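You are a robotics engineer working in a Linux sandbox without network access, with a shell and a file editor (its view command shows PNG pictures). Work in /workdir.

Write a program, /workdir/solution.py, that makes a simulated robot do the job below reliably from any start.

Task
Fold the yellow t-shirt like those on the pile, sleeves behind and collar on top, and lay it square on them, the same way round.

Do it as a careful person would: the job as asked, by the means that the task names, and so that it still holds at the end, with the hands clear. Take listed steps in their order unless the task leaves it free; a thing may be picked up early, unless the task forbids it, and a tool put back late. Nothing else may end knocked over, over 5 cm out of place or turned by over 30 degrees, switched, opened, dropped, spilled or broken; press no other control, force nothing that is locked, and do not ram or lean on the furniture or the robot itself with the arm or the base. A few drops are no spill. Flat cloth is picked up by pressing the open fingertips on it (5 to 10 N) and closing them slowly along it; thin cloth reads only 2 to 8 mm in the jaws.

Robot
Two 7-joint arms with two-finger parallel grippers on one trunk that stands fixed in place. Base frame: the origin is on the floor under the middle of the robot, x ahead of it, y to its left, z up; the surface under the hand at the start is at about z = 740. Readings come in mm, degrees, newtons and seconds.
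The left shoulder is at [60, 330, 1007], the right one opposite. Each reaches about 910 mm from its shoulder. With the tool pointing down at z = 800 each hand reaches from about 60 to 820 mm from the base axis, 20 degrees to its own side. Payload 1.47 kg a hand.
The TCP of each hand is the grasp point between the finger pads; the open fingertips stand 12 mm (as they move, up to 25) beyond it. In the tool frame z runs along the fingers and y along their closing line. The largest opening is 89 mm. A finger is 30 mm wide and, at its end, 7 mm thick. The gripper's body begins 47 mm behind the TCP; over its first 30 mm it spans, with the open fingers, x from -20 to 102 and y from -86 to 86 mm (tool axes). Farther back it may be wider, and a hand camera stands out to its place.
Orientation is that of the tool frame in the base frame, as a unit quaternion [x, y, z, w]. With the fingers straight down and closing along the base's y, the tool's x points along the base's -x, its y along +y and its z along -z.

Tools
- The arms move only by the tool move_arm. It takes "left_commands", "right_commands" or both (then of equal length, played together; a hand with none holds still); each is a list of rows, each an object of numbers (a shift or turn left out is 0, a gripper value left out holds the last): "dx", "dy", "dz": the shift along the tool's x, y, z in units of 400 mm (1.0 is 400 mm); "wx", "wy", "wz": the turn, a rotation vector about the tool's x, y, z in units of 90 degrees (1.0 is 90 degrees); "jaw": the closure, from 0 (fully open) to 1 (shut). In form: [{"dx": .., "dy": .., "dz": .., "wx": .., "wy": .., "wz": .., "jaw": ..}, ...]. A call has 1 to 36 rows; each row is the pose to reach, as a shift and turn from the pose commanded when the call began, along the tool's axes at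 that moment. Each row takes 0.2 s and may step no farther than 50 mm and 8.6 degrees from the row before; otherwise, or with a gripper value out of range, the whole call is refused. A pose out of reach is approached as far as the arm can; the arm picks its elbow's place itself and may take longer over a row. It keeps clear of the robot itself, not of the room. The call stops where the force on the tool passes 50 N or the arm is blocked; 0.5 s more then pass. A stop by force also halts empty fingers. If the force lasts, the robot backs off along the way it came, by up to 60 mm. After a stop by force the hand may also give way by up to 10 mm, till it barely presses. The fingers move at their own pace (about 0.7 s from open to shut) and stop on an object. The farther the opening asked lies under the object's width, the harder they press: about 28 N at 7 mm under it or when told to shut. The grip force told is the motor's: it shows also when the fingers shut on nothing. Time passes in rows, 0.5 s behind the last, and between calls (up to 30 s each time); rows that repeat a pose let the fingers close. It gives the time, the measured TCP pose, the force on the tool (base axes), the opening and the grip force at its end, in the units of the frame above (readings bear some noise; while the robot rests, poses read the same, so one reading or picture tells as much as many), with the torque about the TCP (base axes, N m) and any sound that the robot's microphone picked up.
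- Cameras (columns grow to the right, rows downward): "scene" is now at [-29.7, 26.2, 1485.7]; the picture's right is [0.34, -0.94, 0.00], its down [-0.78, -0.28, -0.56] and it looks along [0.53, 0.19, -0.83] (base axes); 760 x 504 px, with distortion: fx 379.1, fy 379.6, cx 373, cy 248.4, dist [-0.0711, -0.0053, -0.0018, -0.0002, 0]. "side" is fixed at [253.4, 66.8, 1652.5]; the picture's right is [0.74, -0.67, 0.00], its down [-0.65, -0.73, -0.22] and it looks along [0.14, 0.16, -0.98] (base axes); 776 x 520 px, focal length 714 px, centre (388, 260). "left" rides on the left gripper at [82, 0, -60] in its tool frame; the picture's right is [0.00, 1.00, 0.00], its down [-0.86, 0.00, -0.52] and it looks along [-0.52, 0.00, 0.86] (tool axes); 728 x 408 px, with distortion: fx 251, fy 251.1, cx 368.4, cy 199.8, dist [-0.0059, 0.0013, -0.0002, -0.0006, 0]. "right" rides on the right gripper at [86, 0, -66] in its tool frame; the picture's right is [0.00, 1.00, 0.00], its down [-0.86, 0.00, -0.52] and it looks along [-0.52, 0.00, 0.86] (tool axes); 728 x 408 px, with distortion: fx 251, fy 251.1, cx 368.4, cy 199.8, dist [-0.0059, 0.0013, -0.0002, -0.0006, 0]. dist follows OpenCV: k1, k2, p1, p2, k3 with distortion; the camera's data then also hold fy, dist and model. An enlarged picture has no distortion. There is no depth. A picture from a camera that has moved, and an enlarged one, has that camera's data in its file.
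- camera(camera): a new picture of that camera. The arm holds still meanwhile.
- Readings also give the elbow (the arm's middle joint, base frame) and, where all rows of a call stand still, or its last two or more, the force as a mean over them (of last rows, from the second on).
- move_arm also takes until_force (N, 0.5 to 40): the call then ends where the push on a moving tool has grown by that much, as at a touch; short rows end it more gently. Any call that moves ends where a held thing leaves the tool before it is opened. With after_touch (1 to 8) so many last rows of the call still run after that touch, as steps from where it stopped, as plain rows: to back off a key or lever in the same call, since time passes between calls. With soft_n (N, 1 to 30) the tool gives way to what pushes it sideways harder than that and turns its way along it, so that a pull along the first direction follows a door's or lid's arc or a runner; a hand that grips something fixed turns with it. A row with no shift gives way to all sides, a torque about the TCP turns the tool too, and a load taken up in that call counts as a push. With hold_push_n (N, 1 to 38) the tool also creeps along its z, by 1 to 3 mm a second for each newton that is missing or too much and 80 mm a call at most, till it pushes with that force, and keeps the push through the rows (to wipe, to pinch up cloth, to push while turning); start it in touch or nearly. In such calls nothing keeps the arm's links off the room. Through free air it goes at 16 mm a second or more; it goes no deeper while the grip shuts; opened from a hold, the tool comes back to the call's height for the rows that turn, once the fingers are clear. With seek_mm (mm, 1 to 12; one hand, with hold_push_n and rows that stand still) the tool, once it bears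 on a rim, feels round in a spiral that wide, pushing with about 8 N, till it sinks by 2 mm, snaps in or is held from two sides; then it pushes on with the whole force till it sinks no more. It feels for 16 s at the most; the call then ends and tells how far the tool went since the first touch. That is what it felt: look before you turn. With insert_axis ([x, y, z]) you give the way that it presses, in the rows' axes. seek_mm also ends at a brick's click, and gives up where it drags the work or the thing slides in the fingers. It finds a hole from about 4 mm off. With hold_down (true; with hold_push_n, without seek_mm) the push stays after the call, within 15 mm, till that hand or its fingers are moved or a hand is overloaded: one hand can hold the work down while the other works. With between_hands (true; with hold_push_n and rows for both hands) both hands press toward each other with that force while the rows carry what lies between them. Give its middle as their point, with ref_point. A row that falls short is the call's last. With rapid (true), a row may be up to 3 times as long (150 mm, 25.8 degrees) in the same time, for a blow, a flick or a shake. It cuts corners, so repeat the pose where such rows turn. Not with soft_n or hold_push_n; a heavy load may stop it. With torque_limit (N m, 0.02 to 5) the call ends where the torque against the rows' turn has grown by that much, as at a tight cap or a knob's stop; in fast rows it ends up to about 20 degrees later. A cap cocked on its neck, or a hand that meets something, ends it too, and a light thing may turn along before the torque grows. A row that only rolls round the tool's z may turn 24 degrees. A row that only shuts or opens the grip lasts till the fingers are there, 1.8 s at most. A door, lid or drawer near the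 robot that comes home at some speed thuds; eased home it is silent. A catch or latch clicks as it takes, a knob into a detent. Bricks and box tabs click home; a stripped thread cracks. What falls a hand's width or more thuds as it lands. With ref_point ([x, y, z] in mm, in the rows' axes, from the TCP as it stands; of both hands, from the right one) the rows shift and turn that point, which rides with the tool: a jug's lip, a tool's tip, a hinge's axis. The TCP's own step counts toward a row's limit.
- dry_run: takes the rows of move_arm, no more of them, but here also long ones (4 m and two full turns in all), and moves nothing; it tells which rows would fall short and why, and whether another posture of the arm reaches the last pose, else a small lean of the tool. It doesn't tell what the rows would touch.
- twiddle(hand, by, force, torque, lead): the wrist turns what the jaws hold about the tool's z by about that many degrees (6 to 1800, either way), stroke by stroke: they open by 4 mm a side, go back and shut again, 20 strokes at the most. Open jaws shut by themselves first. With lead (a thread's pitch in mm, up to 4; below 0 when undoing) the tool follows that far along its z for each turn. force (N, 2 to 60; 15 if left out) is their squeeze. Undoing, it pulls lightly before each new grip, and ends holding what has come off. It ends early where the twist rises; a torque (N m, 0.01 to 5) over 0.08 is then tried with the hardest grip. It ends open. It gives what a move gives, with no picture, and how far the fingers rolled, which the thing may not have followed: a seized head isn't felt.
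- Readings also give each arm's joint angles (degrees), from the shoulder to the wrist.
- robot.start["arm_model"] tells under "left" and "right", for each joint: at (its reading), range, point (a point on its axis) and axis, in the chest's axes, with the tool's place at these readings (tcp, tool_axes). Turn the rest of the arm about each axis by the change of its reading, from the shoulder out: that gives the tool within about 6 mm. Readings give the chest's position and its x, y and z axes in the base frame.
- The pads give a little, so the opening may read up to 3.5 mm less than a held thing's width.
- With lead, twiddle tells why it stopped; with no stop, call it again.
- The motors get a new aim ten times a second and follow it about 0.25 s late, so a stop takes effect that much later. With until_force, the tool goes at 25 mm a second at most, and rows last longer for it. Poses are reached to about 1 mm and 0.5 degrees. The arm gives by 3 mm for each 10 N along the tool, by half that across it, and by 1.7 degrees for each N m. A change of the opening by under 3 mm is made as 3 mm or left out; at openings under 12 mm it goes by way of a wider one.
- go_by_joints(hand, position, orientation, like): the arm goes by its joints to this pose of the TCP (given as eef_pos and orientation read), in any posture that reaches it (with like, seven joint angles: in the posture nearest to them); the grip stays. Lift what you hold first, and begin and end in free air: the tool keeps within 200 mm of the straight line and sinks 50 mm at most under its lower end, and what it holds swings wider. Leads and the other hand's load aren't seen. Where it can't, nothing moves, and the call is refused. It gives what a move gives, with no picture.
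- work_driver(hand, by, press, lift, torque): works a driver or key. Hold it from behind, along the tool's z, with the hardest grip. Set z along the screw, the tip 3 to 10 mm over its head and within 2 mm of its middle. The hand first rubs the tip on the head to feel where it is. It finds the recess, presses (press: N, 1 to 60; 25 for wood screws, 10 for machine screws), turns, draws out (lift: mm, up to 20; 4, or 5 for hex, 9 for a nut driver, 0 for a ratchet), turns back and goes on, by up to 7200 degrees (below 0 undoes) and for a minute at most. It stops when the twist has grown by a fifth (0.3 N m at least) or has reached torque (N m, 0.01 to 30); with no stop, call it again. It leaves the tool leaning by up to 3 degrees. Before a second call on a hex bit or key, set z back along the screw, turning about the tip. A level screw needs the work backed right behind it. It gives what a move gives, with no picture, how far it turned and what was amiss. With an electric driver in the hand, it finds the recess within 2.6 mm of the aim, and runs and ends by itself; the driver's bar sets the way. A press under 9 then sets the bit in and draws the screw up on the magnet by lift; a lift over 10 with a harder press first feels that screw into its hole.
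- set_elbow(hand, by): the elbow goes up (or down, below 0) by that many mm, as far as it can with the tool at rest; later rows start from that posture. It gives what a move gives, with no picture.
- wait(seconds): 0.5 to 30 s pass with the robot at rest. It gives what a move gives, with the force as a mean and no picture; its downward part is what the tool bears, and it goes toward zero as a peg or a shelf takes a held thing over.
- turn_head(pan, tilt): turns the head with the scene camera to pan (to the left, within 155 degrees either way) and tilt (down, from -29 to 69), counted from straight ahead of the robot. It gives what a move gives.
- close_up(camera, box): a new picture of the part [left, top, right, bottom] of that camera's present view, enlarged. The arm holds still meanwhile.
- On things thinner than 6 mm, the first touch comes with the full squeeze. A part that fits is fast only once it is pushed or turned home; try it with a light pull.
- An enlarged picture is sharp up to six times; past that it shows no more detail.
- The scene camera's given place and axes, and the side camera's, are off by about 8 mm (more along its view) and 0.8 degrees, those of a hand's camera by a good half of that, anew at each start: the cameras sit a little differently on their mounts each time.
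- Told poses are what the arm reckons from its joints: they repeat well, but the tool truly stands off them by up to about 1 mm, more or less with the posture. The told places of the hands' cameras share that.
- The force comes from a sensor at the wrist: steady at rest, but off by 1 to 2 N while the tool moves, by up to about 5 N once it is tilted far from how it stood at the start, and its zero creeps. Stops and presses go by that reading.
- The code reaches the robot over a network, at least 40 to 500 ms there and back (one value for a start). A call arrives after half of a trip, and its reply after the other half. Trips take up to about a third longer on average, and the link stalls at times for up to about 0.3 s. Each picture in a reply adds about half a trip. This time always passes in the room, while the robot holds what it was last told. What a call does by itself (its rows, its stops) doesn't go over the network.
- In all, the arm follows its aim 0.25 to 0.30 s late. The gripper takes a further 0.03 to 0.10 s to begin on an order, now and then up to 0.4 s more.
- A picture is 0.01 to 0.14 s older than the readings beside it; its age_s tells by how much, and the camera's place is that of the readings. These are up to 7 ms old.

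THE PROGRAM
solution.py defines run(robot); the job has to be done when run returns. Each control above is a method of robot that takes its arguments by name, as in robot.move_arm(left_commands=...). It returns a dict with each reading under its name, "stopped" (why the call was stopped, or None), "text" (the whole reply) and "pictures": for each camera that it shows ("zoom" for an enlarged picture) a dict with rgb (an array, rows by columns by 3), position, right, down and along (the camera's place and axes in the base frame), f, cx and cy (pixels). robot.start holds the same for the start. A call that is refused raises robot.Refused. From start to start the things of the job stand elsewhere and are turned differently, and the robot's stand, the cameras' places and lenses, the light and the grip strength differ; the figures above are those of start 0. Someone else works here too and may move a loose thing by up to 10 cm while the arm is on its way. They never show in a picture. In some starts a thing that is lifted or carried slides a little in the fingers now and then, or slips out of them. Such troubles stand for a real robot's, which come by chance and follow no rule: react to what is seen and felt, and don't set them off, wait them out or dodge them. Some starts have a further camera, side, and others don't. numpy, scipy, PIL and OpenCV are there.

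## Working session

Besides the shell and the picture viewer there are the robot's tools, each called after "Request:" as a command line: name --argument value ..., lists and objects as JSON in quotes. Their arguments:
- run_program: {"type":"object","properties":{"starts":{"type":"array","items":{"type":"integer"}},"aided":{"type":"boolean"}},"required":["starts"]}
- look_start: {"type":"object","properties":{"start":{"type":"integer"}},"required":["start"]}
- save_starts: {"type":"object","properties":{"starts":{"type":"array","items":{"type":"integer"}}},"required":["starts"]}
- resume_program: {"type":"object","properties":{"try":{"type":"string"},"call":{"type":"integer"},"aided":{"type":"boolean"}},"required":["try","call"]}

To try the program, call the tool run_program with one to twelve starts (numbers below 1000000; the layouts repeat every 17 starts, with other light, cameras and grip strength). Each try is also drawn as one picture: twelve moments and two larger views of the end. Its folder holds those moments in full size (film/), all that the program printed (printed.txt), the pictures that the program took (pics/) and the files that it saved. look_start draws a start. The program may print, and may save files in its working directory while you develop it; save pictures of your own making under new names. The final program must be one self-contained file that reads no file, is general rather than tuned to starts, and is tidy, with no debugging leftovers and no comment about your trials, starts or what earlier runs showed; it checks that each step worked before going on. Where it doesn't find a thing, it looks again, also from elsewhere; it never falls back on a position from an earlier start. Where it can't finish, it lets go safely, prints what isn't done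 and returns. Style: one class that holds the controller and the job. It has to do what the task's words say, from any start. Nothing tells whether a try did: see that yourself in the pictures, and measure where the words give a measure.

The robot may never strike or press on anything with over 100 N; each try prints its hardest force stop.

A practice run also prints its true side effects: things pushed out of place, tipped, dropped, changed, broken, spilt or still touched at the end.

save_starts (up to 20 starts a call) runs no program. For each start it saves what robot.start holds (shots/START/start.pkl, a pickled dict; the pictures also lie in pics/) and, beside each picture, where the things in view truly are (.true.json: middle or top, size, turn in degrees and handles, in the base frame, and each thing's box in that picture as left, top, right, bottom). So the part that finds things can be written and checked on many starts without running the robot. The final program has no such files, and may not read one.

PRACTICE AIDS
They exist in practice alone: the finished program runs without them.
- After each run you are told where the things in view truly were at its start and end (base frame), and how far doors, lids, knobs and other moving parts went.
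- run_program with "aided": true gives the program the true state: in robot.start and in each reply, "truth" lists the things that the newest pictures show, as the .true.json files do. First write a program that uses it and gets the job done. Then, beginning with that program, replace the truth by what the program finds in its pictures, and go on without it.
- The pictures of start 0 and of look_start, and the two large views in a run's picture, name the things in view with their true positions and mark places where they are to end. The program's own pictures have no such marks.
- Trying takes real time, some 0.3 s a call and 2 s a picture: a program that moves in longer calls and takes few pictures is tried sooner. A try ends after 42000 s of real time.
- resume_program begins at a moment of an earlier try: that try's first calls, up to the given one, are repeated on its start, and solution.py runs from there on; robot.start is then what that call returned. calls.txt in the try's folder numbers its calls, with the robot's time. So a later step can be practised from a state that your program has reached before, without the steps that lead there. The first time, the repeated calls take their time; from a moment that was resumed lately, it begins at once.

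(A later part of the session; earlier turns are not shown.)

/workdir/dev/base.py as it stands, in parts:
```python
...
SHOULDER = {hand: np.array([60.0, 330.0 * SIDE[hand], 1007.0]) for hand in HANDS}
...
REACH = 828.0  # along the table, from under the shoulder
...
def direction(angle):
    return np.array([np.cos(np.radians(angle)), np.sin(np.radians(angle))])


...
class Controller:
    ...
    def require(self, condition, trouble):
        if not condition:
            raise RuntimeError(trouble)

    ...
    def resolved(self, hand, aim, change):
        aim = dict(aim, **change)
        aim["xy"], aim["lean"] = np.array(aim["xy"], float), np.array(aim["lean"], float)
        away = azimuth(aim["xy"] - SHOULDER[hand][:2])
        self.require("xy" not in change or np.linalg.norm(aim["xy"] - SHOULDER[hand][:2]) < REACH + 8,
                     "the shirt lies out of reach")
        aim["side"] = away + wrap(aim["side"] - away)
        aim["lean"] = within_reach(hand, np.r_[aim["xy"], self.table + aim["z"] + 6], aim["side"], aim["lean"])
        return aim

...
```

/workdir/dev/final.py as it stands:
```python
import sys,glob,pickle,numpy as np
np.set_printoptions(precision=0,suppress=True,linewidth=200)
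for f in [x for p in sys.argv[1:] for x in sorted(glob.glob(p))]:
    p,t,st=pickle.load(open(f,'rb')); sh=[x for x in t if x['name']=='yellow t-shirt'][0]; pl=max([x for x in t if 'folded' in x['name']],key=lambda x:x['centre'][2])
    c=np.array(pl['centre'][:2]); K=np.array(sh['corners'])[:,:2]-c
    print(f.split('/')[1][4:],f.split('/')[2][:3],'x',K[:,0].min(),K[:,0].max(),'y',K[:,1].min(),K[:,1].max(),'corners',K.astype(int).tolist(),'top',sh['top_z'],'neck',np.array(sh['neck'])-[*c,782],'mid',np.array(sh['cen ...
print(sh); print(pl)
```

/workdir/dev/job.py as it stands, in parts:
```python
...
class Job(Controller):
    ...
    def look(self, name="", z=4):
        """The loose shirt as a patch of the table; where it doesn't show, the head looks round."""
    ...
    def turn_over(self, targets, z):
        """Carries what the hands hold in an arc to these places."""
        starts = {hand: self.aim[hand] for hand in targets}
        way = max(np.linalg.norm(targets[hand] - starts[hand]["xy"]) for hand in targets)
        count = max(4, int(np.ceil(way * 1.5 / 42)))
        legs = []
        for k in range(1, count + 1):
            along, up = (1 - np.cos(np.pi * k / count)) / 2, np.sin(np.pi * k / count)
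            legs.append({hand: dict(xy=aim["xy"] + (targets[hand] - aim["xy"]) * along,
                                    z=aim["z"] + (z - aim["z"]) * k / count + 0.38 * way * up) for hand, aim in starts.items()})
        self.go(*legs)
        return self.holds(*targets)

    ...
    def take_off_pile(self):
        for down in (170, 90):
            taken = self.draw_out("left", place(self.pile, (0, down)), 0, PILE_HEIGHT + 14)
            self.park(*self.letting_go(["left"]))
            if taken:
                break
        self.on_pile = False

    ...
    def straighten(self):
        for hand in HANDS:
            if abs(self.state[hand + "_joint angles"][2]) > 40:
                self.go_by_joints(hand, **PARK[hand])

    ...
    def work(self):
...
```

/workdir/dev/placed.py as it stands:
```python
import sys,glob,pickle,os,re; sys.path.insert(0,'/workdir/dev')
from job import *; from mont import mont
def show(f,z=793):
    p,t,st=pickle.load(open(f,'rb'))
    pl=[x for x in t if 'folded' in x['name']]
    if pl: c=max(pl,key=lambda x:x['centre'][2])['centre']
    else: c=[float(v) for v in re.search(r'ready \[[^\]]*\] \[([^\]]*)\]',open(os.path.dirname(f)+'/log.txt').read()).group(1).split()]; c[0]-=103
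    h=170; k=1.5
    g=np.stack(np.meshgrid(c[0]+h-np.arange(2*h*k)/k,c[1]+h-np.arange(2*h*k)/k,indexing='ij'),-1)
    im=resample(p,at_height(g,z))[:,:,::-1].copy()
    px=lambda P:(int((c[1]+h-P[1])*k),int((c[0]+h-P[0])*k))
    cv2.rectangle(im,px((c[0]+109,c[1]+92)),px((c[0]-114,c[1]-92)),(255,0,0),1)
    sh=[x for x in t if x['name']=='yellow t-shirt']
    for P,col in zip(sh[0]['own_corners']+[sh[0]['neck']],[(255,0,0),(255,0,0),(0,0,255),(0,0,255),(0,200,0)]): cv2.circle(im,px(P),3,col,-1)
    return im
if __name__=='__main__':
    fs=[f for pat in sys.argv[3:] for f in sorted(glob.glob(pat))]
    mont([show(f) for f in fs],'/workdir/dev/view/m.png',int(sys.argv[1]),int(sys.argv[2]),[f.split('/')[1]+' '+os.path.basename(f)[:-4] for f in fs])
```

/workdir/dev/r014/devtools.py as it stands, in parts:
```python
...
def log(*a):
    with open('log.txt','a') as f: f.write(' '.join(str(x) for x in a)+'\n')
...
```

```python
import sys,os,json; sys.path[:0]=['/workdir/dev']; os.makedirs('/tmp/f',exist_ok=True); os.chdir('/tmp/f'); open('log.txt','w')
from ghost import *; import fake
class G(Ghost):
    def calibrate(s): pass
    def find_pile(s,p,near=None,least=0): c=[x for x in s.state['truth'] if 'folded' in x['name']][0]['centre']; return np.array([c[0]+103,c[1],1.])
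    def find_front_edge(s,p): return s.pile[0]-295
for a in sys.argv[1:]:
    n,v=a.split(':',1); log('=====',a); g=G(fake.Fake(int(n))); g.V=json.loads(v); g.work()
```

```bash
cd /workdir; python3 dev/placed.py 4 450 'runs/014_start*/v*placed.pkl'; python3 dev/final.py 'runs/014_*/v*placed.pkl'; cat dev/ghost.py
```

```text
start0 v20 x -110.0 125.0 y -107.0 93.0 corners [[-110, -106], [125, -107], [124, 64], [-100, 93]] top 833.0 neck [104. -46.   1.] mid [ -5. -19.  14.]
start11 v19 x -110.0 95.0 y -92.0 95.0 corners [[-110, -92], [95, -66], [90, 81], [-108, 95]] top 823.0 neck [97. 12.  1.] mid [-26.   1.  15.]
start12 v23 x -98.0 99.0 y -96.0 89.0 corners [[-98, 89], [-97, -90], [48, -96], [99, 77]] top 828.0 neck [93. 24. 11.] mid [-17.   2.  16.]
start14 v16 x -110.0 91.0 y -100.0 107.0 corners [[-110, 93], [-98, -100], [91, -69], [74, 107]] top 825.0 neck [98. 19.  1.] mid [-21.   2.  12.]
start15 v16 x -112.0 100.0 y -90.0 88.0 corners [[-112, 88], [-104, -86], [78, -90], [100, 85]] top 823.0 neck [95. 33.  4.] mid [-16.   5.  13.]
start16 v17 x -110.0 83.0 y -97.0 110.0 corners [[-109, 96], [-110, -97], [83, -74], [79, 110]] top 817.0 neck [95. 13. 14.] mid [-20.  14.  12.]
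start2 v20 x -102.0 94.0 y -96.0 123.0 corners [[-102, 98], [-101, -95], [92, -96], [94, 123]] top 832.0 neck [91. 21. 12.] mid [-18.   2.  13.]
start5 v20 x -110.0 105.0 y -97.0 109.0 corners [[-110, 108], [-103, -97], [80, -86], [105, 109]] top 814.0 neck [87. 22. 19.] mid [-19.   6.  11.]
start7 v21 x -105.0 112.0 y -86.0 92.0 corners [[-102, 92], [-105, -86], [112, -51], [110, 74]] top 836.0 neck [105.   4.   1.] mid [-23.  -4.  15.]
start8 v16 x -111.0 95.0 y -91.0 94.0 corners [[-109, 88], [-111, -91], [95, -87], [84, 94]] top 820.0 neck [103.  -3.   1.] mid [-18.   3.  16.]
start9 v20 x -103.0 103.0 y -82.0 81.0 corners [[-98, 81], [-103, -82], [103, -64], [97, 81]] top 825.0 neck [105.   2.   1.] mid [-17.   2.  15.]
{'name': 'yellow t-shirt', 'centre': [425.0, 216.0, 797.0], 'corners': [[344.0, 295.0, 804.0], [339.0, 132.0, 803.0], [545.0, 150.0, 803.0], [539.0, 295.0, 797.0]], 'top_z': 825.0, 'own_corners': [[528.0, 268.0, 786.0], [529.0, 174.0, 786.0], [417.0, 236.0, 786.0], [429.0, 189.0, 808.0]], 'lies_open': 0.26, 'neck': [547.0, 216.0, 783.0]}
{'name': 'folded yellow t-shirt', 'centre': [442.0, 214.0, 771.0], 'size': [189.0, 229.0, 21.0], 'yaw': -88.0, 'tilt': 0, 'foot_top_z': [761.0, 782.0]}
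"""Runs the job's motions with made-up sightings of the cloth."""
from devtools import *
def polygon(P):
    m=np.zeros((len(GRID_X),len(GRID_Y)),np.uint8); cv2.fillPoly(m,[((np.array(P)-[GRID_X[0],GRID_Y[0]])/CELL)[:,::-1].round().astype(np.int32)],1); return patches(m>0)[0]
def sym(*h): return list(h)+[(-a,d) for a,d in h[::-1]]
T=sym(*COLLAR,(127,41),(240,103),(192,187),(157,180),(155,440))
class Ghost(Traced,Job):
    lays=0; necks=0; real=False; sides=0; flats=0
    def holds(s,*hands): return all(s.aim[h]['gap']==0 and s.took.get(h) for h in hands)
    took={}
    def pinch(s,spots,**k):
        s.took=dict(s.took,**{h:True for h in spots}); r=super().pinch(spots,**k); s.state.update({h+'_finger_gap':6 for h in spots}); return r
    def front_neckline(s,*a): s.necks+=1; return np.zeros(2) if s.necks==1 else None
    def trace(s,what,*a):
        if what not in('look','hanging','hands'): log('  ',what,*a)
    def look(s,name='',z=4):
        log('   look',name); l=s.aim['left']['xy']; r=s.aim['right']['xy']; sl=s.bearing()-90 if s.holds(*HANDS) else getattr(s,'sl',0); s.sl=sl; pose=np.array([max(s.front-8,279),s.lane-sl,180.+sl])
        if name=='heap': c=place(s.pile,(-s.V.get('off',270),110)); return polygon([c+direction(a)*(125 if a==150 else 85) for a in range(0,360,15)])
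        if name=='rope': return polygon([l,l+[-100,-300],l+[-280,-380],l+[-200,-120]] if s.holds('left') else [r,r+[-100,300],r+[-280,380],r+[-200,120]])
        if name=='swap': x=max(s.front+175,480); return polygon([(x-155,32),(x+155,32),(x+155,-200),(x-155,-200)])
        if name=='laid':
            s.lays+=1
            if s.lays==1: return polygon([l,r,r+[-300,130]])
            if s.lays==2: return polygon(place(np.array([l[0]-340,s.lane,180]),sym((155,0),(155,270),(240,270),(240,340))))
            return polygon(place(pose,T))
        if name=='flat':
            s.flats+=1
            return polygon(place(pose,T if s.flats>1 else sym(*COLLAR,(127,41),(157,180),(155,440))))
        if name=='sides':
            s.sides+=1
            if s.sides==1: return polygon(place(pose,sym(*COLLAR,(127,41),(240,103),(192,187),(157,180),(90,350),(80,440))))
        return polygon(place(pose,sym(*COLLAR,(90,25),(85,440 if name=='sides' else 215))))
```

View /workdir/dev/view/m.png

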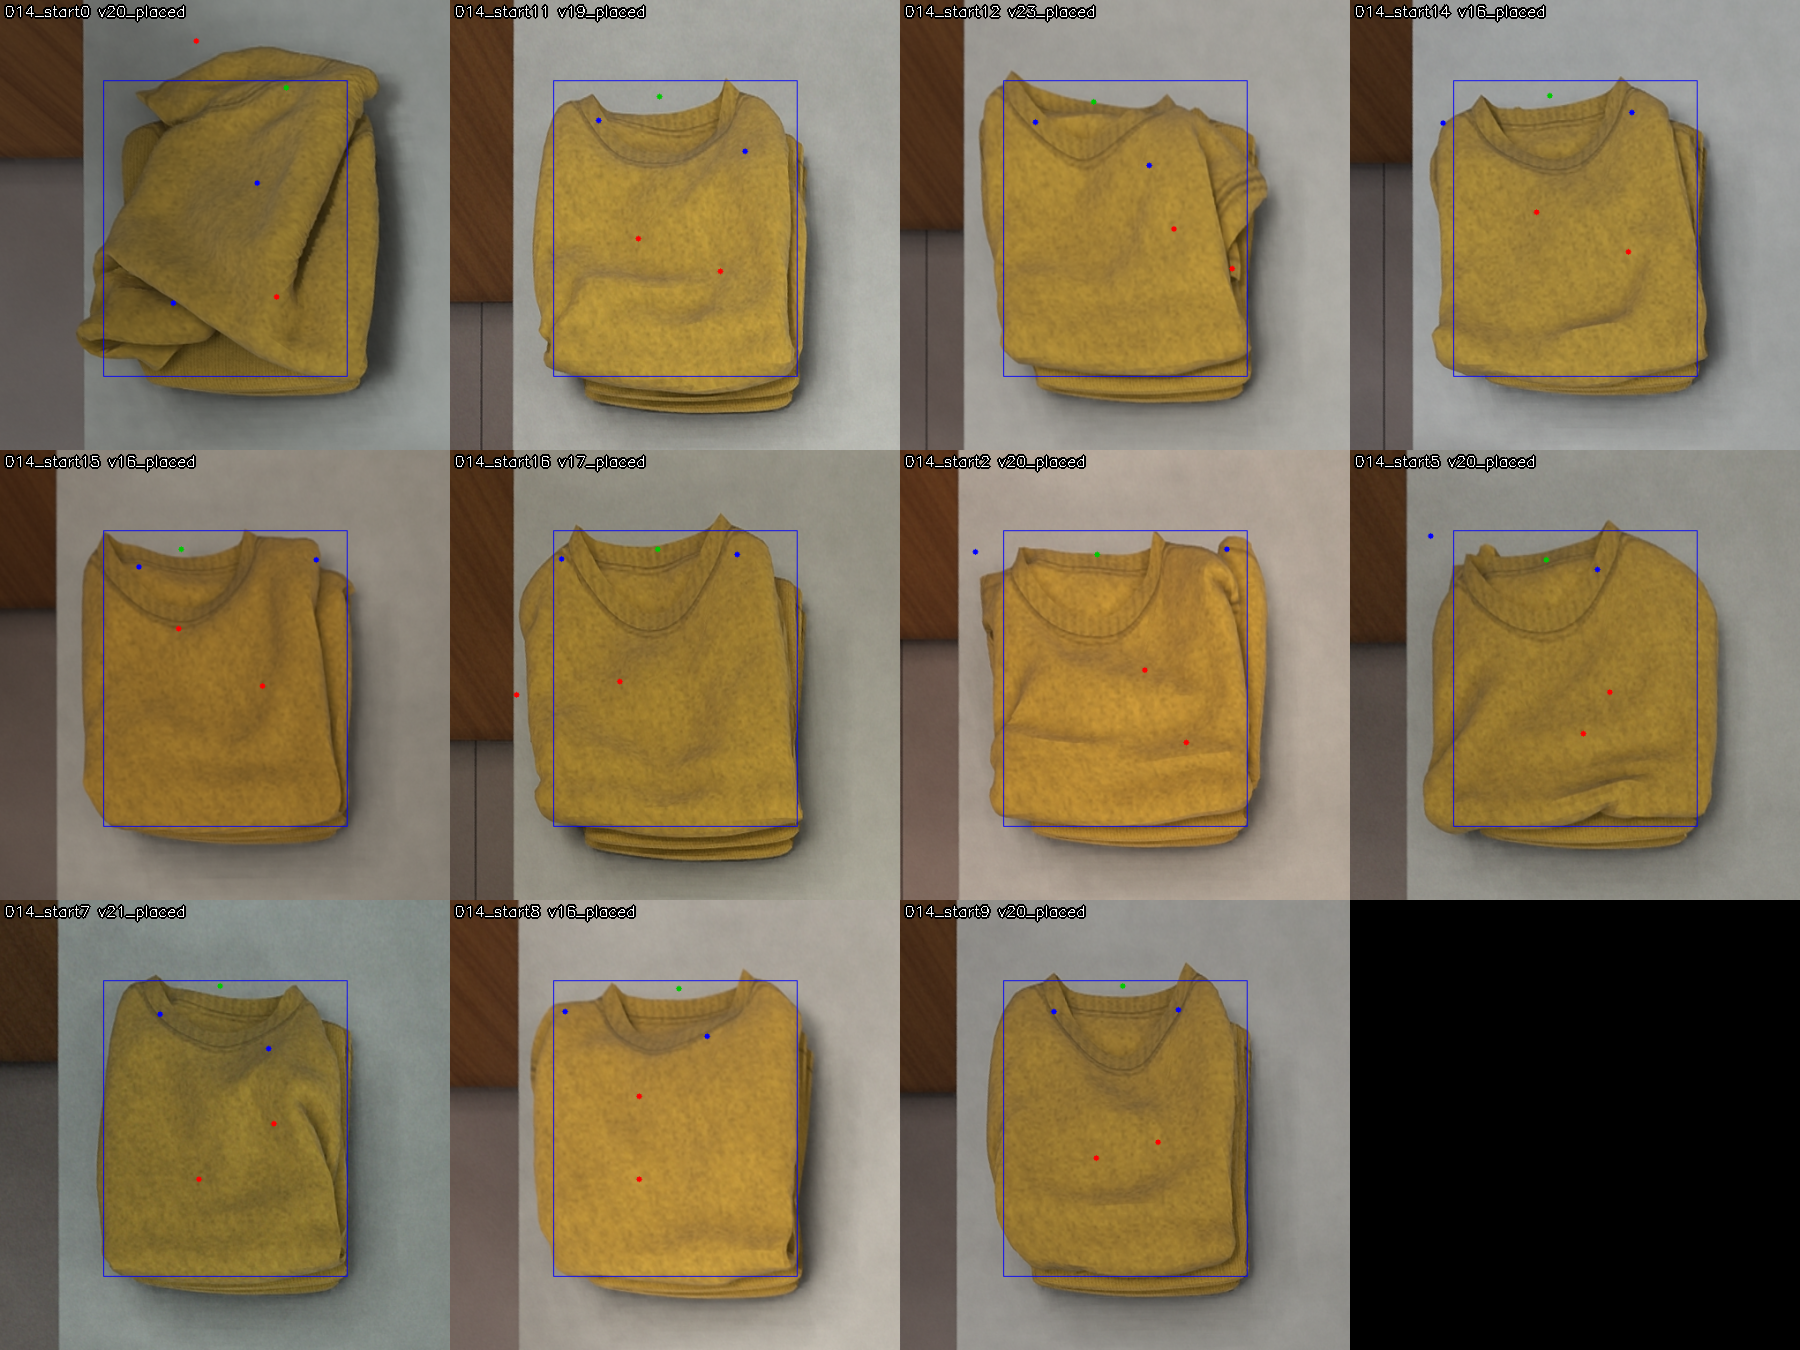

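```bash
cd /workdir; python3 - <<'E'
import re
p='dev/base.py'; s=open(p).read()
s=s.replace('''        self.require("xy" not in change or np.linalg.norm(aim["xy"] - SHOULDER[hand][:2]) < REACH + 8,
                     "the shirt lies out of reach")''','''        self.require("xy" not in change or aim["z"] > 140 or np.linalg.norm(aim["xy"] - SHOULDER[hand][:2]) < REACH + 8,
                     "the shirt lies out of reach")''')
open(p,'w').write(s)
p='dev/job.py'; s=open(p).read()
s=s.replace('''        count = max(4, int(np.ceil(way * 1.5 / 42)))
        legs = []''','''        count = max(4, int(np.ceil(way * 1.5 / 42)))
        reaching = {hand: (aim["lean"] @ direction(aim["side"])) * direction(aim["side"]) for hand, aim in starts.items()}
        legs = []''')
s=s.replace('''            legs.append({hand: dict(xy=aim["xy"] + (targets[hand] - aim["xy"]) * along,
''','''            legs.append({hand: dict(xy=aim["xy"] + (targets[hand] - aim["xy"]) * along, lean=aim["lean"] - reaching[hand] * along,
''')
open(p,'w').write(s)
E
python3 dev/t_ghost.py '10:{}' '0:{}' '7:{"last_lean":15}' '1:{"last_lean":15}'; grep -E "=====|SHORT|REFUSED|TROUBLE|targets" /tmp/f/log.txt | cut -c1-200; grep -nE "q \[" /tmp/f/log.txt | awk -F'q \\[' '{split($2,a,", "); if (a[6]<14 && a[6]>-14) print}' | cut -c1-170 | head -40
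```

```text
===== 10:{}
   targets {'left': array([-15., 382.]), 'right': array([  8., 383.])}
   targets {'left': array([ 33., 139.]), 'right': array([-39., 138.])}
===== 0:{}
   targets {'left': array([-16., 382.]), 'right': array([ 10., 382.])}
   targets {'left': array([ 33., 139.]), 'right': array([-39., 139.])}
===== 7:{"last_lean":15}
   targets {'left': array([-15., 383.]), 'right': array([  9., 382.])}
   targets {'left': array([ 33., 139.]), 'right': array([-39., 139.])}
===== 1:{"last_lean":15}
   targets {'left': array([-15., 382.]), 'right': array([  8., 383.])}
   targets {'left': array([ 32., 140.]), 'right': array([-39., 138.])}
215:      l [492.1 334.4  58.3] F [0.0, 0.0, 0.0] gap 2 0.1 q [4, 0, 0, 151, 70, 8, 27]
```

```bash
cd /workdir; mkdir -p dev/r015; cp dev/{base,job,devtools}.py dev/r015; cat > solution.py <<'E'
import sys; sys.path.insert(0,'/workdir/dev/r015')
import traceback, os
from devtools import *
def v(sd,hem,taut,lean,sweep,**k): return dict(sleeve_down=sd,hem_at=hem,taut=taut,last_lean=lean,last_sweep=sweep,**k)
VAR={27:v(-25,72,6,15,0,off=1),28:v(-12,64,12,15,20),33:v(0,72,12,25,0),18:v(-25,64,6,25,20),
     17:v(-12,72,6,15,0,off=1),19:v(0,64,6,15,20),20:v(-25,72,12,25,20),21:v(-12,64,12,25,0,off=1),
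     22:v(0,72,6,25,20),23:v(-25,64,12,15,0),29:v(-12,72,12,15,20),30:v(0,64,6,25,0)}
class X(Traced,Job):
    hand_pics=False
def run(robot):
    g=X(robot); n=int(os.getcwd().split('start')[-1]); g.V=dict(VAR[n],until=170); log('VAR',g.V)
    try:
        g.work()
        if g.V.get('off') and g.on_pile:
            g.straighten(); g.take_off_pile(); g.look('off')
    except Exception: log(traceback.format_exc())
E
```

```text
(no output)
```

Request:
run_program --starts '[27,28,33,18,17,19,20,21,22,23,29,30]' --aided true

```text
start 27: the program ran to its end; ended at 171 s after 75 calls; force stops 0; side effects: none; picture: runs/015_start27/film.png
truly, at the start (base frame, mm): yellow t-shirt middle [599.0, -4.0, 770.0], its own corners (two of the hem, then the upper outer ends) [[571.0, -22.0, 751.0], [597.0, -22.0, 741.0], [673.0, -76.0, 741.0], [556.0, 90.0, 742.0]], the middle of its top edge [640.0, 22.0, 742.0], 22% lying open; folded yellow t-shirt middle [592.0, 266.0, 771.0], turned -89.0 degrees; folded yellow t-shirt middle [602.0, 270.0, 750.0], turned -91.0 degrees
truly, at the end (base frame, mm): yellow t-shirt middle [654.0, -8.0, 764.0], its own corners (two of the hem, then the upper outer ends) [[633.0, -76.0, 742.0], [626.0, -24.0, 741.0], [607.0, -98.0, 776.0], [657.0, -101.0, 741.0]], the middle of its top edge [638.0, -40.0, 798.0], 23% lying open; folded yellow t-shirt middle [592.0, 266.0, 771.0], turned -89.0 degrees; folded yellow t-shirt middle [602.0, 270.0, 750.0], turned -91.0 degrees

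start 28: the program ran to its end; ended at 145 s after 71 calls; force stops 0; side effects: none; picture: runs/015_start28/film.png
truly, at the start (base frame, mm): yellow t-shirt middle [589.0, -5.0, 770.0], its own corners (two of the hem, then the upper outer ends) [[556.0, -9.0, 751.0], [579.0, -20.0, 741.0], [623.0, -103.0, 741.0], [593.0, 98.0, 742.0]], the middle of its top edge [638.0, 0.0, 742.0], 22% lying open; folded yellow t-shirt middle [592.0, 266.0, 771.0], turned -89.0 degrees; folded yellow t-shirt middle [602.0, 270.0, 750.0], turned -91.0 degrees
truly, at the end (base frame, mm): yellow t-shirt middle [569.0, 257.0, 797.0], its own corners (two of the hem, then the upper outer ends) [[659.0, 277.0, 793.0], [654.0, 242.0, 789.0], [598.0, 300.0, 791.0], [615.0, 221.0, 816.0]], the middle of its top edge [682.0, 231.0, 783.0], 26% lying open; folded yellow t-shirt middle [592.0, 266.0, 771.0], turned -89.0 degrees; folded yellow t-shirt middle [602.0, 270.0, 750.0], turned -91.0 degrees

start 33: the program ran to its end; ended at 138 s after 72 calls; force stops 0; side effects: none; picture: runs/015_start33/film.png
truly, at the start (base frame, mm): yellow t-shirt middle [582.0, -29.0, 770.0], its own corners (two of the hem, then the upper outer ends) [[549.0, -31.0, 751.0], [572.0, -44.0, 741.0], [610.0, -129.0, 741.0], [592.0, 73.0, 742.0]], the middle of its top edge [631.0, -27.0, 742.0], 22% lying open; folded yellow t-shirt middle [592.0, 266.0, 771.0], turned -89.0 degrees; folded yellow t-shirt middle [602.0, 270.0, 750.0], turned -91.0 degrees
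truly, at the end (base frame, mm): yellow t-shirt middle [569.0, 271.0, 794.0], its own corners (two of the hem, then the upper outer ends) [[676.0, 299.0, 796.0], [665.0, 208.0, 795.0], [586.0, 338.0, 791.0], [577.0, 227.0, 798.0]], the middle of its top edge [690.0, 281.0, 788.0], 28% lying open; folded yellow t-shirt middle [592.0, 266.0, 771.0], turned -89.0 degrees; folded yellow t-shirt middle [602.0, 270.0, 750.0], turned -92.0 degrees

start 18: the program ran to its end; ended at 168 s after 81 calls; force stops 0; side effects: none; picture: runs/015_start18/film.png
truly, at the start (base frame, mm): yellow t-shirt middle [574.0, -35.0, 770.0], its own corners (two of the hem, then the upper outer ends) [[542.0, -43.0, 751.0], [566.0, -52.0, 741.0], [617.0, -130.0, 741.0], [569.0, 67.0, 742.0]], the middle of its top edge [623.0, -26.0, 742.0], 22% lying open; folded yellow t-shirt middle [542.0, 216.0, 771.0], turned -89.0 degrees; folded yellow t-shirt middle [552.0, 220.0, 750.0], turned -91.0 degrees
truly, at the end (base frame, mm): yellow t-shirt middle [528.0, 213.0, 797.0], its own corners (two of the hem, then the upper outer ends) [[629.0, 261.0, 783.0], [608.0, 204.0, 787.0], [554.0, 209.0, 802.0], [606.0, 183.0, 792.0]], the middle of its top edge [646.0, 189.0, 783.0], 27% lying open; folded yellow t-shirt middle [542.0, 216.0, 771.0], turned -89.0 degrees; folded yellow t-shirt middle [552.0, 220.0, 750.0], turned -91.0 degrees

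start 17: the program ran to its end; ended at 187 s after 93 calls; force stops 0; side effects: none; picture: runs/015_start17/film.png
truly, at the start (base frame, mm): yellow t-shirt middle [432.0, 152.0, 770.0], its own corners (two of the hem, then the upper outer ends) [[400.0, 146.0, 751.0], [424.0, 137.0, 741.0], [473.0, 57.0, 741.0], [430.0, 255.0, 742.0]], the middle of its top edge [481.0, 160.0, 742.0], 22% lying open; folded yellow t-shirt middle [392.0, 465.0, 771.0], turned -89.0 degrees; folded yellow t-shirt middle [402.0, 470.0, 750.0], turned -91.0 degrees
truly, at the end (base frame, mm): yellow t-shirt middle [589.0, -26.0, 763.0], its own corners (two of the hem, then the upper outer ends) [[587.0, -116.0, 746.0], [467.0, -20.0, 741.0], [552.0, -143.0, 750.0], [613.0, -95.0, 741.0]], the middle of its top edge [557.0, -64.0, 790.0], 25% lying open; folded yellow t-shirt middle [392.0, 465.0, 771.0], turned -89.0 degrees; folded yellow t-shirt middle [402.0, 470.0, 750.0], turned -91.0 degrees

start 19: the program ran to its end; ended at 267 s after 133 calls; force stops 0; side effects: none; picture: runs/015_start19/film.png
truly, at the start (base frame, mm): yellow t-shirt middle [517.0, -100.0, 770.0], its own corners (two of the hem, then the upper outer ends) [[485.0, -109.0, 751.0], [509.0, -117.0, 741.0], [564.0, -193.0, 741.0], [506.0, 2.0, 742.0]], the middle of its top edge [564.0, -89.0, 742.0], 22% lying open; folded yellow t-shirt middle [442.0, 215.0, 771.0], turned -89.0 degrees; folded yellow t-shirt middle [452.0, 220.0, 750.0], turned -91.0 degrees
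truly, at the end (base frame, mm): yellow t-shirt middle [418.0, 212.0, 797.0], its own corners (two of the hem, then the upper outer ends) [[500.0, 261.0, 790.0], [493.0, 182.0, 783.0], [429.0, 183.0, 807.0], [501.0, 204.0, 786.0]], the middle of its top edge [548.0, 204.0, 783.0], 28% lying open; folded yellow t-shirt middle [442.0, 215.0, 771.0], turned -89.0 degrees; folded yellow t-shirt middle [452.0, 220.0, 750.0], turned -91.0 degrees

start 20: the program ran to its end; ended at 166 s after 79 calls; force stops 0; side effects: none; picture: runs/015_start20/film.png
truly, at the start (base frame, mm): yellow t-shirt middle [523.0, -96.0, 770.0], its own corners (two of the hem, then the upper outer ends) [[493.0, -111.0, 751.0], [519.0, -114.0, 741.0], [587.0, -178.0, 741.0], [493.0, 2.0, 742.0]], the middle of its top edge [567.0, -76.0, 742.0], 22% lying open; folded yellow t-shirt middle [442.0, 215.0, 771.0], turned -89.0 degrees; folded yellow t-shirt middle [452.0, 220.0, 750.0], turned -91.0 degrees
truly, at the end (base frame, mm): yellow t-shirt middle [421.0, 211.0, 796.0], its own corners (two of the hem, then the upper outer ends) [[521.0, 274.0, 789.0], [524.0, 162.0, 796.0], [463.0, 261.0, 801.0], [417.0, 238.0, 801.0]], the middle of its top edge [536.0, 200.0, 785.0], 28% lying open; folded yellow t-shirt middle [442.0, 216.0, 771.0], turned -89.0 degrees; folded yellow t-shirt middle [452.0, 220.0, 750.0], turned -91.0 degrees

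start 21: the program ran to its end; ended at 144 s after 77 calls; force stops 0; side effects: none; picture: runs/015_start21/film.png
truly, at the start (base frame, mm): yellow t-shirt middle [602.0, -45.0, 770.0], its own corners (two of the hem, then the upper outer ends) [[569.0, -47.0, 751.0], [591.0, -60.0, 741.0], [628.0, -146.0, 741.0], [615.0, 57.0, 742.0]], the middle of its top edge [651.0, -45.0, 742.0], 22% lying open; folded yellow t-shirt middle [492.0, 266.0, 771.0], turned -89.0 degrees; folded yellow t-shirt middle [502.0, 270.0, 750.0], turned -91.0 degrees
truly, at the end (base frame, mm): yellow t-shirt middle [607.0, -23.0, 763.0], its own corners (two of the hem, then the upper outer ends) [[510.0, -27.0, 741.0], [479.0, -50.0, 750.0], [547.0, -108.0, 744.0], [639.0, -81.0, 741.0]], the middle of its top edge [564.0, -121.0, 780.0], 27% lying open; folded yellow t-shirt middle [492.0, 266.0, 771.0], turned -89.0 degrees; folded yellow t-shirt middle [502.0, 270.0, 750.0], turned -91.0 degrees

start 22: the program ran to its end; ended at 169 s after 73 calls; force stops 0; side effects: none; picture: runs/015_start22/film.png
truly, at the start (base frame, mm): yellow t-shirt middle [469.0, -100.0, 770.0], its own corners (two of the hem, then the upper outer ends) [[436.0, -100.0, 751.0], [457.0, -114.0, 741.0], [491.0, -202.0, 741.0], [486.0, 1.0, 742.0]], the middle of its top edge [518.0, -102.0, 742.0], 22% lying open; folded yellow t-shirt middle [442.0, 215.0, 771.0], turned -89.0 degrees; folded yellow t-shirt middle [452.0, 220.0, 750.0], turned -91.0 degrees
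truly, at the end (base frame, mm): yellow t-shirt middle [414.0, 215.0, 794.0], its own corners (two of the hem, then the upper outer ends) [[486.0, 241.0, 791.0], [497.0, 150.0, 787.0], [431.0, 254.0, 790.0], [456.0, 202.0, 806.0]], the middle of its top edge [537.0, 216.0, 783.0], 30% lying open; folded yellow t-shirt middle [442.0, 216.0, 771.0], turned -89.0 degrees; folded yellow t-shirt middle [452.0, 220.0, 750.0], turned -91.0 degrees

start 23: the program ran to its end; ended at 154 s after 69 calls; force stops 0; side effects: none; picture: runs/015_start23/film.png
truly, at the start (base frame, mm): yellow t-shirt middle [614.0, -16.0, 770.0], its own corners (two of the hem, then the upper outer ends) [[586.0, -34.0, 751.0], [612.0, -34.0, 741.0], [689.0, -87.0, 741.0], [570.0, 78.0, 742.0]], the middle of its top edge [655.0, 11.0, 742.0], 22% lying open; folded yellow t-shirt middle [492.0, 266.0, 771.0], turned -89.0 degrees; folded yellow t-shirt middle [502.0, 270.0, 750.0], turned -91.0 degrees
truly, at the end (base frame, mm): yellow t-shirt middle [468.0, 266.0, 797.0], its own corners (two of the hem, then the upper outer ends) [[563.0, 293.0, 798.0], [569.0, 246.0, 788.0], [503.0, 272.0, 793.0], [512.0, 258.0, 803.0]], the middle of its top edge [583.0, 271.0, 783.0], 28% lying open; folded yellow t-shirt middle [492.0, 266.0, 771.0], turned -89.0 degrees; folded yellow t-shirt middle [502.0, 270.0, 750.0], turned -91.0 degrees

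start 29: the program ran to its end; ended at 162 s after 79 calls; force stops 0; side effects: none; picture: runs/015_start29/film.png
truly, at the start (base frame, mm): yellow t-shirt middle [477.0, 24.0, 770.0], its own corners (two of the hem, then the upper outer ends) [[448.0, 7.0, 751.0], [474.0, 6.0, 741.0], [548.0, -51.0, 741.0], [438.0, 119.0, 742.0]], the middle of its top edge [519.0, 48.0, 742.0], 22% lying open; folded yellow t-shirt middle [492.0, 266.0, 771.0], turned -89.0 degrees; folded yellow t-shirt middle [502.0, 270.0, 750.0], turned -91.0 degrees
truly, at the end (base frame, mm): yellow t-shirt middle [463.0, 272.0, 794.0], its own corners (two of the hem, then the upper outer ends) [[565.0, 312.0, 803.0], [564.0, 239.0, 793.0], [458.0, 326.0, 796.0], [480.0, 236.0, 795.0]], the middle of its top edge [584.0, 274.0, 789.0], 27% lying open; folded yellow t-shirt middle [492.0, 266.0, 771.0], turned -89.0 degrees; folded yellow t-shirt middle [502.0, 270.0, 750.0], turned -91.0 degrees

start 30: the program ran to its end; ended at 284 s after 128 calls; force stops 0; side effects: none; picture: runs/015_start30/film.png
truly, at the start (base frame, mm): yellow t-shirt middle [519.0, -68.0, 770.0], its own corners (two of the hem, then the upper outer ends) [[486.0, -77.0, 751.0], [511.0, -85.0, 741.0], [564.0, -161.0, 741.0], [510.0, 34.0, 742.0]], the middle of its top edge [566.0, -58.0, 742.0], 22% lying open; folded yellow t-shirt middle [392.0, 215.0, 771.0], turned -89.0 degrees; folded yellow t-shirt middle [402.0, 220.0, 750.0], turned -91.0 degrees
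truly, at the end (base frame, mm): yellow t-shirt middle [363.0, 219.0, 795.0], its own corners (two of the hem, then the upper outer ends) [[464.0, 226.0, 796.0], [462.0, 215.0, 806.0], [378.0, 281.0, 794.0], [353.0, 199.0, 796.0]], the middle of its top edge [480.0, 217.0, 790.0], 27% lying open; folded yellow t-shirt middle [392.0, 215.0, 771.0], turned -89.0 degrees; folded yellow t-shirt middle [402.0, 220.0, 750.0], turned -91.0 degrees
```

```bash
cd /workdir; for d in runs/015_*; do echo "== $d"; grep -E "VAR|TROUBLE|length|aside|overhang|NOT THERE|leant|blocked|Traceback|STOP .*(held|force)|collar" $d/log.txt | cut -c1-140; done; python3 dev/placed.py 4 450 'runs/015_start*/v*placed.pkl'; python3 dev/final.py 'runs/015_*/v*placed.pkl' | cut -c1-200
```

```text
== runs/015_start17
VAR {'sleeve_down': -12, 'hem_at': 72, 'taut': 6, 'last_lean': 15, 'last_sweep': 0, 'off': 1, 'until': 170}
#27 move_arm rows 14 wall 75/1014 t=43.5 STOP stopped in row 4 (left hand): the force on the tool changed by as much as was asked; the comma
   collar [ 3. 12.]
   collar [-3. 13.]
   length 237 -7 [-111.   82.] 254 0.65
   aside -6
   overhang [0, 0, 0, 0] [-42 -12]
== runs/015_start18
VAR {'sleeve_down': -25, 'hem_at': 64, 'taut': 6, 'last_lean': 25, 'last_sweep': 20, 'until': 170}
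#24 move_arm rows 10 wall 86/843 t=44.3 STOP stopped in row 9 (left hand): the force on the tool changed by as much as was asked; the comman
   collar [ 2. 11.]
   collar [ 9. 13.]
   length 212 -4 [-85.  80.] 219 0.62
   aside -11
   overhang [0, 0, 0, 0] [-12 -12]
== runs/015_start19
VAR {'sleeve_down': 0, 'hem_at': 64, 'taut': 6, 'last_lean': 15, 'last_sweep': 20, 'until': 170}
#26 move_arm rows 11 wall 75/874 t=42.0 STOP stopped in row 8 (right hand): the force on the tool changed by as much as was asked; the comma
#34 move_arm rows 8 wall 69/1316 t=55.2 STOP stopped in row 5 (left hand): the held thing left the tool; the commanded pose is now the measu
   NOT THERE
   TROUBLE the shirt slipped out of the fingers
#47 move_arm rows 14 wall 54/1999 t=88.3 STOP stopped in row 10 (right hand): the force on the tool changed by as much as was asked; the com
#55 move_arm rows 14 wall 50/2401 t=103.5 STOP stopped in row 8 (left hand): the force on the tool changed by as much as was asked; the comm
#64 move_arm rows 12 wall 92/2971 t=121.1 STOP stopped in row 12 (right hand): the force on the tool changed by as much as was asked; the co
   collar [ 7. 11.]
   collar [20. 49.]
   length 227 12 [-80. 100.] 240 0.52
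   aside 14
   overhang [0, 0, 0, 0] [-14  -9]
== runs/015_start20
VAR {'sleeve_down': -25, 'hem_at': 72, 'taut': 12, 'last_lean': 25, 'last_sweep': 20, 'until': 170}
#25 move_arm rows 13 wall 94/925 t=46.3 STOP stopped in row 9 (right hand): the force on the tool changed by as much as was asked; the comma
   collar [-9.  8.]
   collar [-3. 13.]
   length 213 -8 [-108.   94.] 219 0.58
   aside -8
   overhang [140, 0, 0, 0] [-4 11]
== runs/015_start21
VAR {'sleeve_down': -12, 'hem_at': 64, 'taut': 12, 'last_lean': 25, 'last_sweep': 0, 'off': 1, 'until': 170}
#24 move_arm rows 10 wall 74/731 t=39.3 STOP stopped in row 9 (left hand): the force on the tool changed by as much as was asked; the comman
   collar [-10.   8.]
   collar [-3.  8.]
   length 224 -6 [-93.  73.] 233 0.54
   aside -1
   overhang [1364, 884, 632, 336] [-24  -8]
== runs/015_start22
VAR {'sleeve_down': 0, 'hem_at': 72, 'taut': 6, 'last_lean': 25, 'last_sweep': 20, 'until': 170}
#26 move_arm rows 11 wall 81/997 t=54.8 STOP stopped in row 8 (right hand): the force on the tool changed by as much as was asked; the comma
   collar [-7.  8.]
   collar [-12.  12.]
   length 222 -2 [-100.   96.] 232 0.64
   aside 8
   overhang [0, 0, 0, 0] [6 4]
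== runs/015_start23
VAR {'sleeve_down': -25, 'hem_at': 64, 'taut': 12, 'last_lean': 15, 'last_sweep': 0, 'until': 170}
#24 move_arm rows 10 wall 76/847 t=47.9 STOP stopped in row 5 (right hand): the force on the tool changed by as much as was asked; the comma
   collar [-0. 14.]
   collar [ 1. 15.]
   length 209 -9 [-98. 102.] 218 0.77
   aside -12
   overhang [0, 0, 0, 0] [18  5]
== runs/015_start27
VAR {'sleeve_down': -25, 'hem_at': 72, 'taut': 6, 'last_lean': 15, 'last_sweep': 0, 'off': 1, 'until': 170}
#24 move_arm rows 11 wall 90/858 t=48.3 STOP stopped in row 9 (left hand): the force on the tool changed by as much as was asked; the comman
   collar [-3.  4.]
   collar [5. 5.]
   length 205 3 [-93.  93.] 214 0.97
   aside 2
   overhang [0, 0, 0, 0] [ 8 10]
== runs/015_start28
VAR {'sleeve_down': -12, 'hem_at': 64, 'taut': 12, 'last_lean': 15, 'last_sweep': 20, 'until': 170}
#24 move_arm rows 10 wall 87/774 t=42.7 STOP stopped in row 9 (right hand): the force on the tool changed by as much as was asked; the comma
   collar [-6. 14.]
   collar [-5. 15.]
   length 215 -4 [-89.  77.] 228 0.64
   aside 0
   overhang [0, 0, 0, 0] [-28  -4]
== runs/015_start29
VAR {'sleeve_down': -12, 'hem_at': 72, 'taut': 12, 'last_lean': 15, 'last_sweep': 20, 'until': 170}
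#24 move_arm rows 12 wall 57/805 t=42.5 STOP stopped in row 4 (right hand): the force on the tool changed by as much as was asked; the comma
   collar [-4.  7.]
   collar [-10.  11.]
   length 213 -8 [-103.   82.] 221 0.87
   aside 4
   overhang [0, 0, 0, 0] [14 10]
== runs/015_start30
VAR {'sleeve_down': 0, 'hem_at': 64, 'taut': 6, 'last_lean': 25, 'last_sweep': 0, 'until': 170}
#25 move_arm rows 13 wall 85/870 t=46.4 STOP stopped in row 10 (right hand): the force on the tool changed by as much as was asked; the comm
   TROUBLE the shirt would not lie flat
   collar [-11.  18.]
   collar [-8. 18.]
   length 209 -13 [-108.   79.] 219 0.75
   aside -4
   overhang [0, 0, 0, 0] [10  9]
== runs/015_start33
VAR {'sleeve_down': 0, 'hem_at': 72, 'taut': 12, 'last_lean': 25, 'last_sweep': 0, 'until': 170}
#26 move_arm rows 11 wall 88/801 t=41.2 STOP stopped in row 10 (left hand): the force on the tool changed by as much as was asked; the comma
   collar [6. 5.]
   collar [-1.  7.]
   NOT THERE
   length 209 2 [-90.  96.] 218 0.75
   aside 3
   overhang [0, 0, 0, 0] [20  5]
start17 v20 x -134.0 119.0 y -95.0 86.0 corners [[-134, -79], [119, -95], [105, 84], [-113, 86]] top 820.0 neck [117. -44.  -1.] mid [-25. -11.  15.]
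start18 v20 x -116.0 114.0 y -81.0 93.0 corners [[-107, 77], [-116, -70], [114, -81], [97, 93]] top 820.0 neck [104. -27.   1.] mid [-14.  -3.  15.]
start19 v32 x -126.0 92.0 y -61.0 99.0 corners [[-114, 88], [-126, -61], [92, -59], [91, 99]] top 828.0 neck [106. -11.   1.] mid [-24.  -3.  15.]
start20 v20 x -117.0 93.0 y -95.0 101.0 corners [[-100, 101], [-117, -95], [93, -88], [70, 77]] top 821.0 neck [ 94. -16.   3.] mid [-21.  -5.  14.]
start21 v16 x -114.0 87.0 y -108.0 133.0 corners [[-114, -70], [87, -108], [84, 133], [-103, 78]] top 821.0 neck [116. -29.   0.] mid [-4.  5. 13.]
start22 v16 x -126.0 94.0 y -97.0 87.0 corners [[-126, 84], [-121, -97], [94, -80], [82, 87]] top 819.0 neck [95.  0.  1.] mid [-28.  -1.  12.]
start23 v16 x -112.0 84.0 y -84.0 90.0 corners [[-108, 80], [-112, -78], [84, -84], [69, 90]] top 824.0 neck [91.  5.  1.] mid [-24.   0.  15.]
start27 v16 x -113.0 90.0 y -93.0 98.0 corners [[-113, 81], [-108, -93], [90, -75], [78, 98]] top 818.0 neck [96.  3. 11.] mid [-19.   0.  14.]
start28 v16 x -121.0 91.0 y -100.0 74.0 corners [[-121, -85], [81, -100], [91, 74], [-117, 72]] top 822.0 neck [ 90. -35.   1.] mid [-23.  -9.  15.]
start29 v20 x -117.0 95.0 y -87.0 95.0 corners [[-115, 93], [-117, -87], [95, -62], [73, 95]] top 815.0 neck [92.  8.  7.] mid [-29.   6.  12.]
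start30 v38 x -113.0 93.0 y -98.0 87.0 corners [[-113, 87], [-110, -98], [93, -68], [73, 80]] top 816.0 neck [88.  2.  8.] mid [-29.   4.  13.]
start33 v16 x -114.0 81.0 y -88.0 96.0 corners [[-114, 96], [-114, -88], [75, -84], [81, 92]] top 813.0 neck [98. 15.  6.] mid [-23.   5.  12.]
{'name': 'yellow t-shirt', 'centre': [569.0, 271.0, 794.0], 'corners': [[478.0, 362.0, 801.0], [478.0, 178.0, 798.0], [667.0, 182.0, 795.0], [673.0, 358.0, 794.0]], 'top_z': 813.0, 'own_corners': [[67
{'name': 'folded yellow t-shirt', 'centre': [592.0, 266.0, 771.0], 'size': [189.0, 229.0, 21.0], 'yaw': -89.0, 'tilt': 0, 'foot_top_z': [761.0, 782.0]}
```

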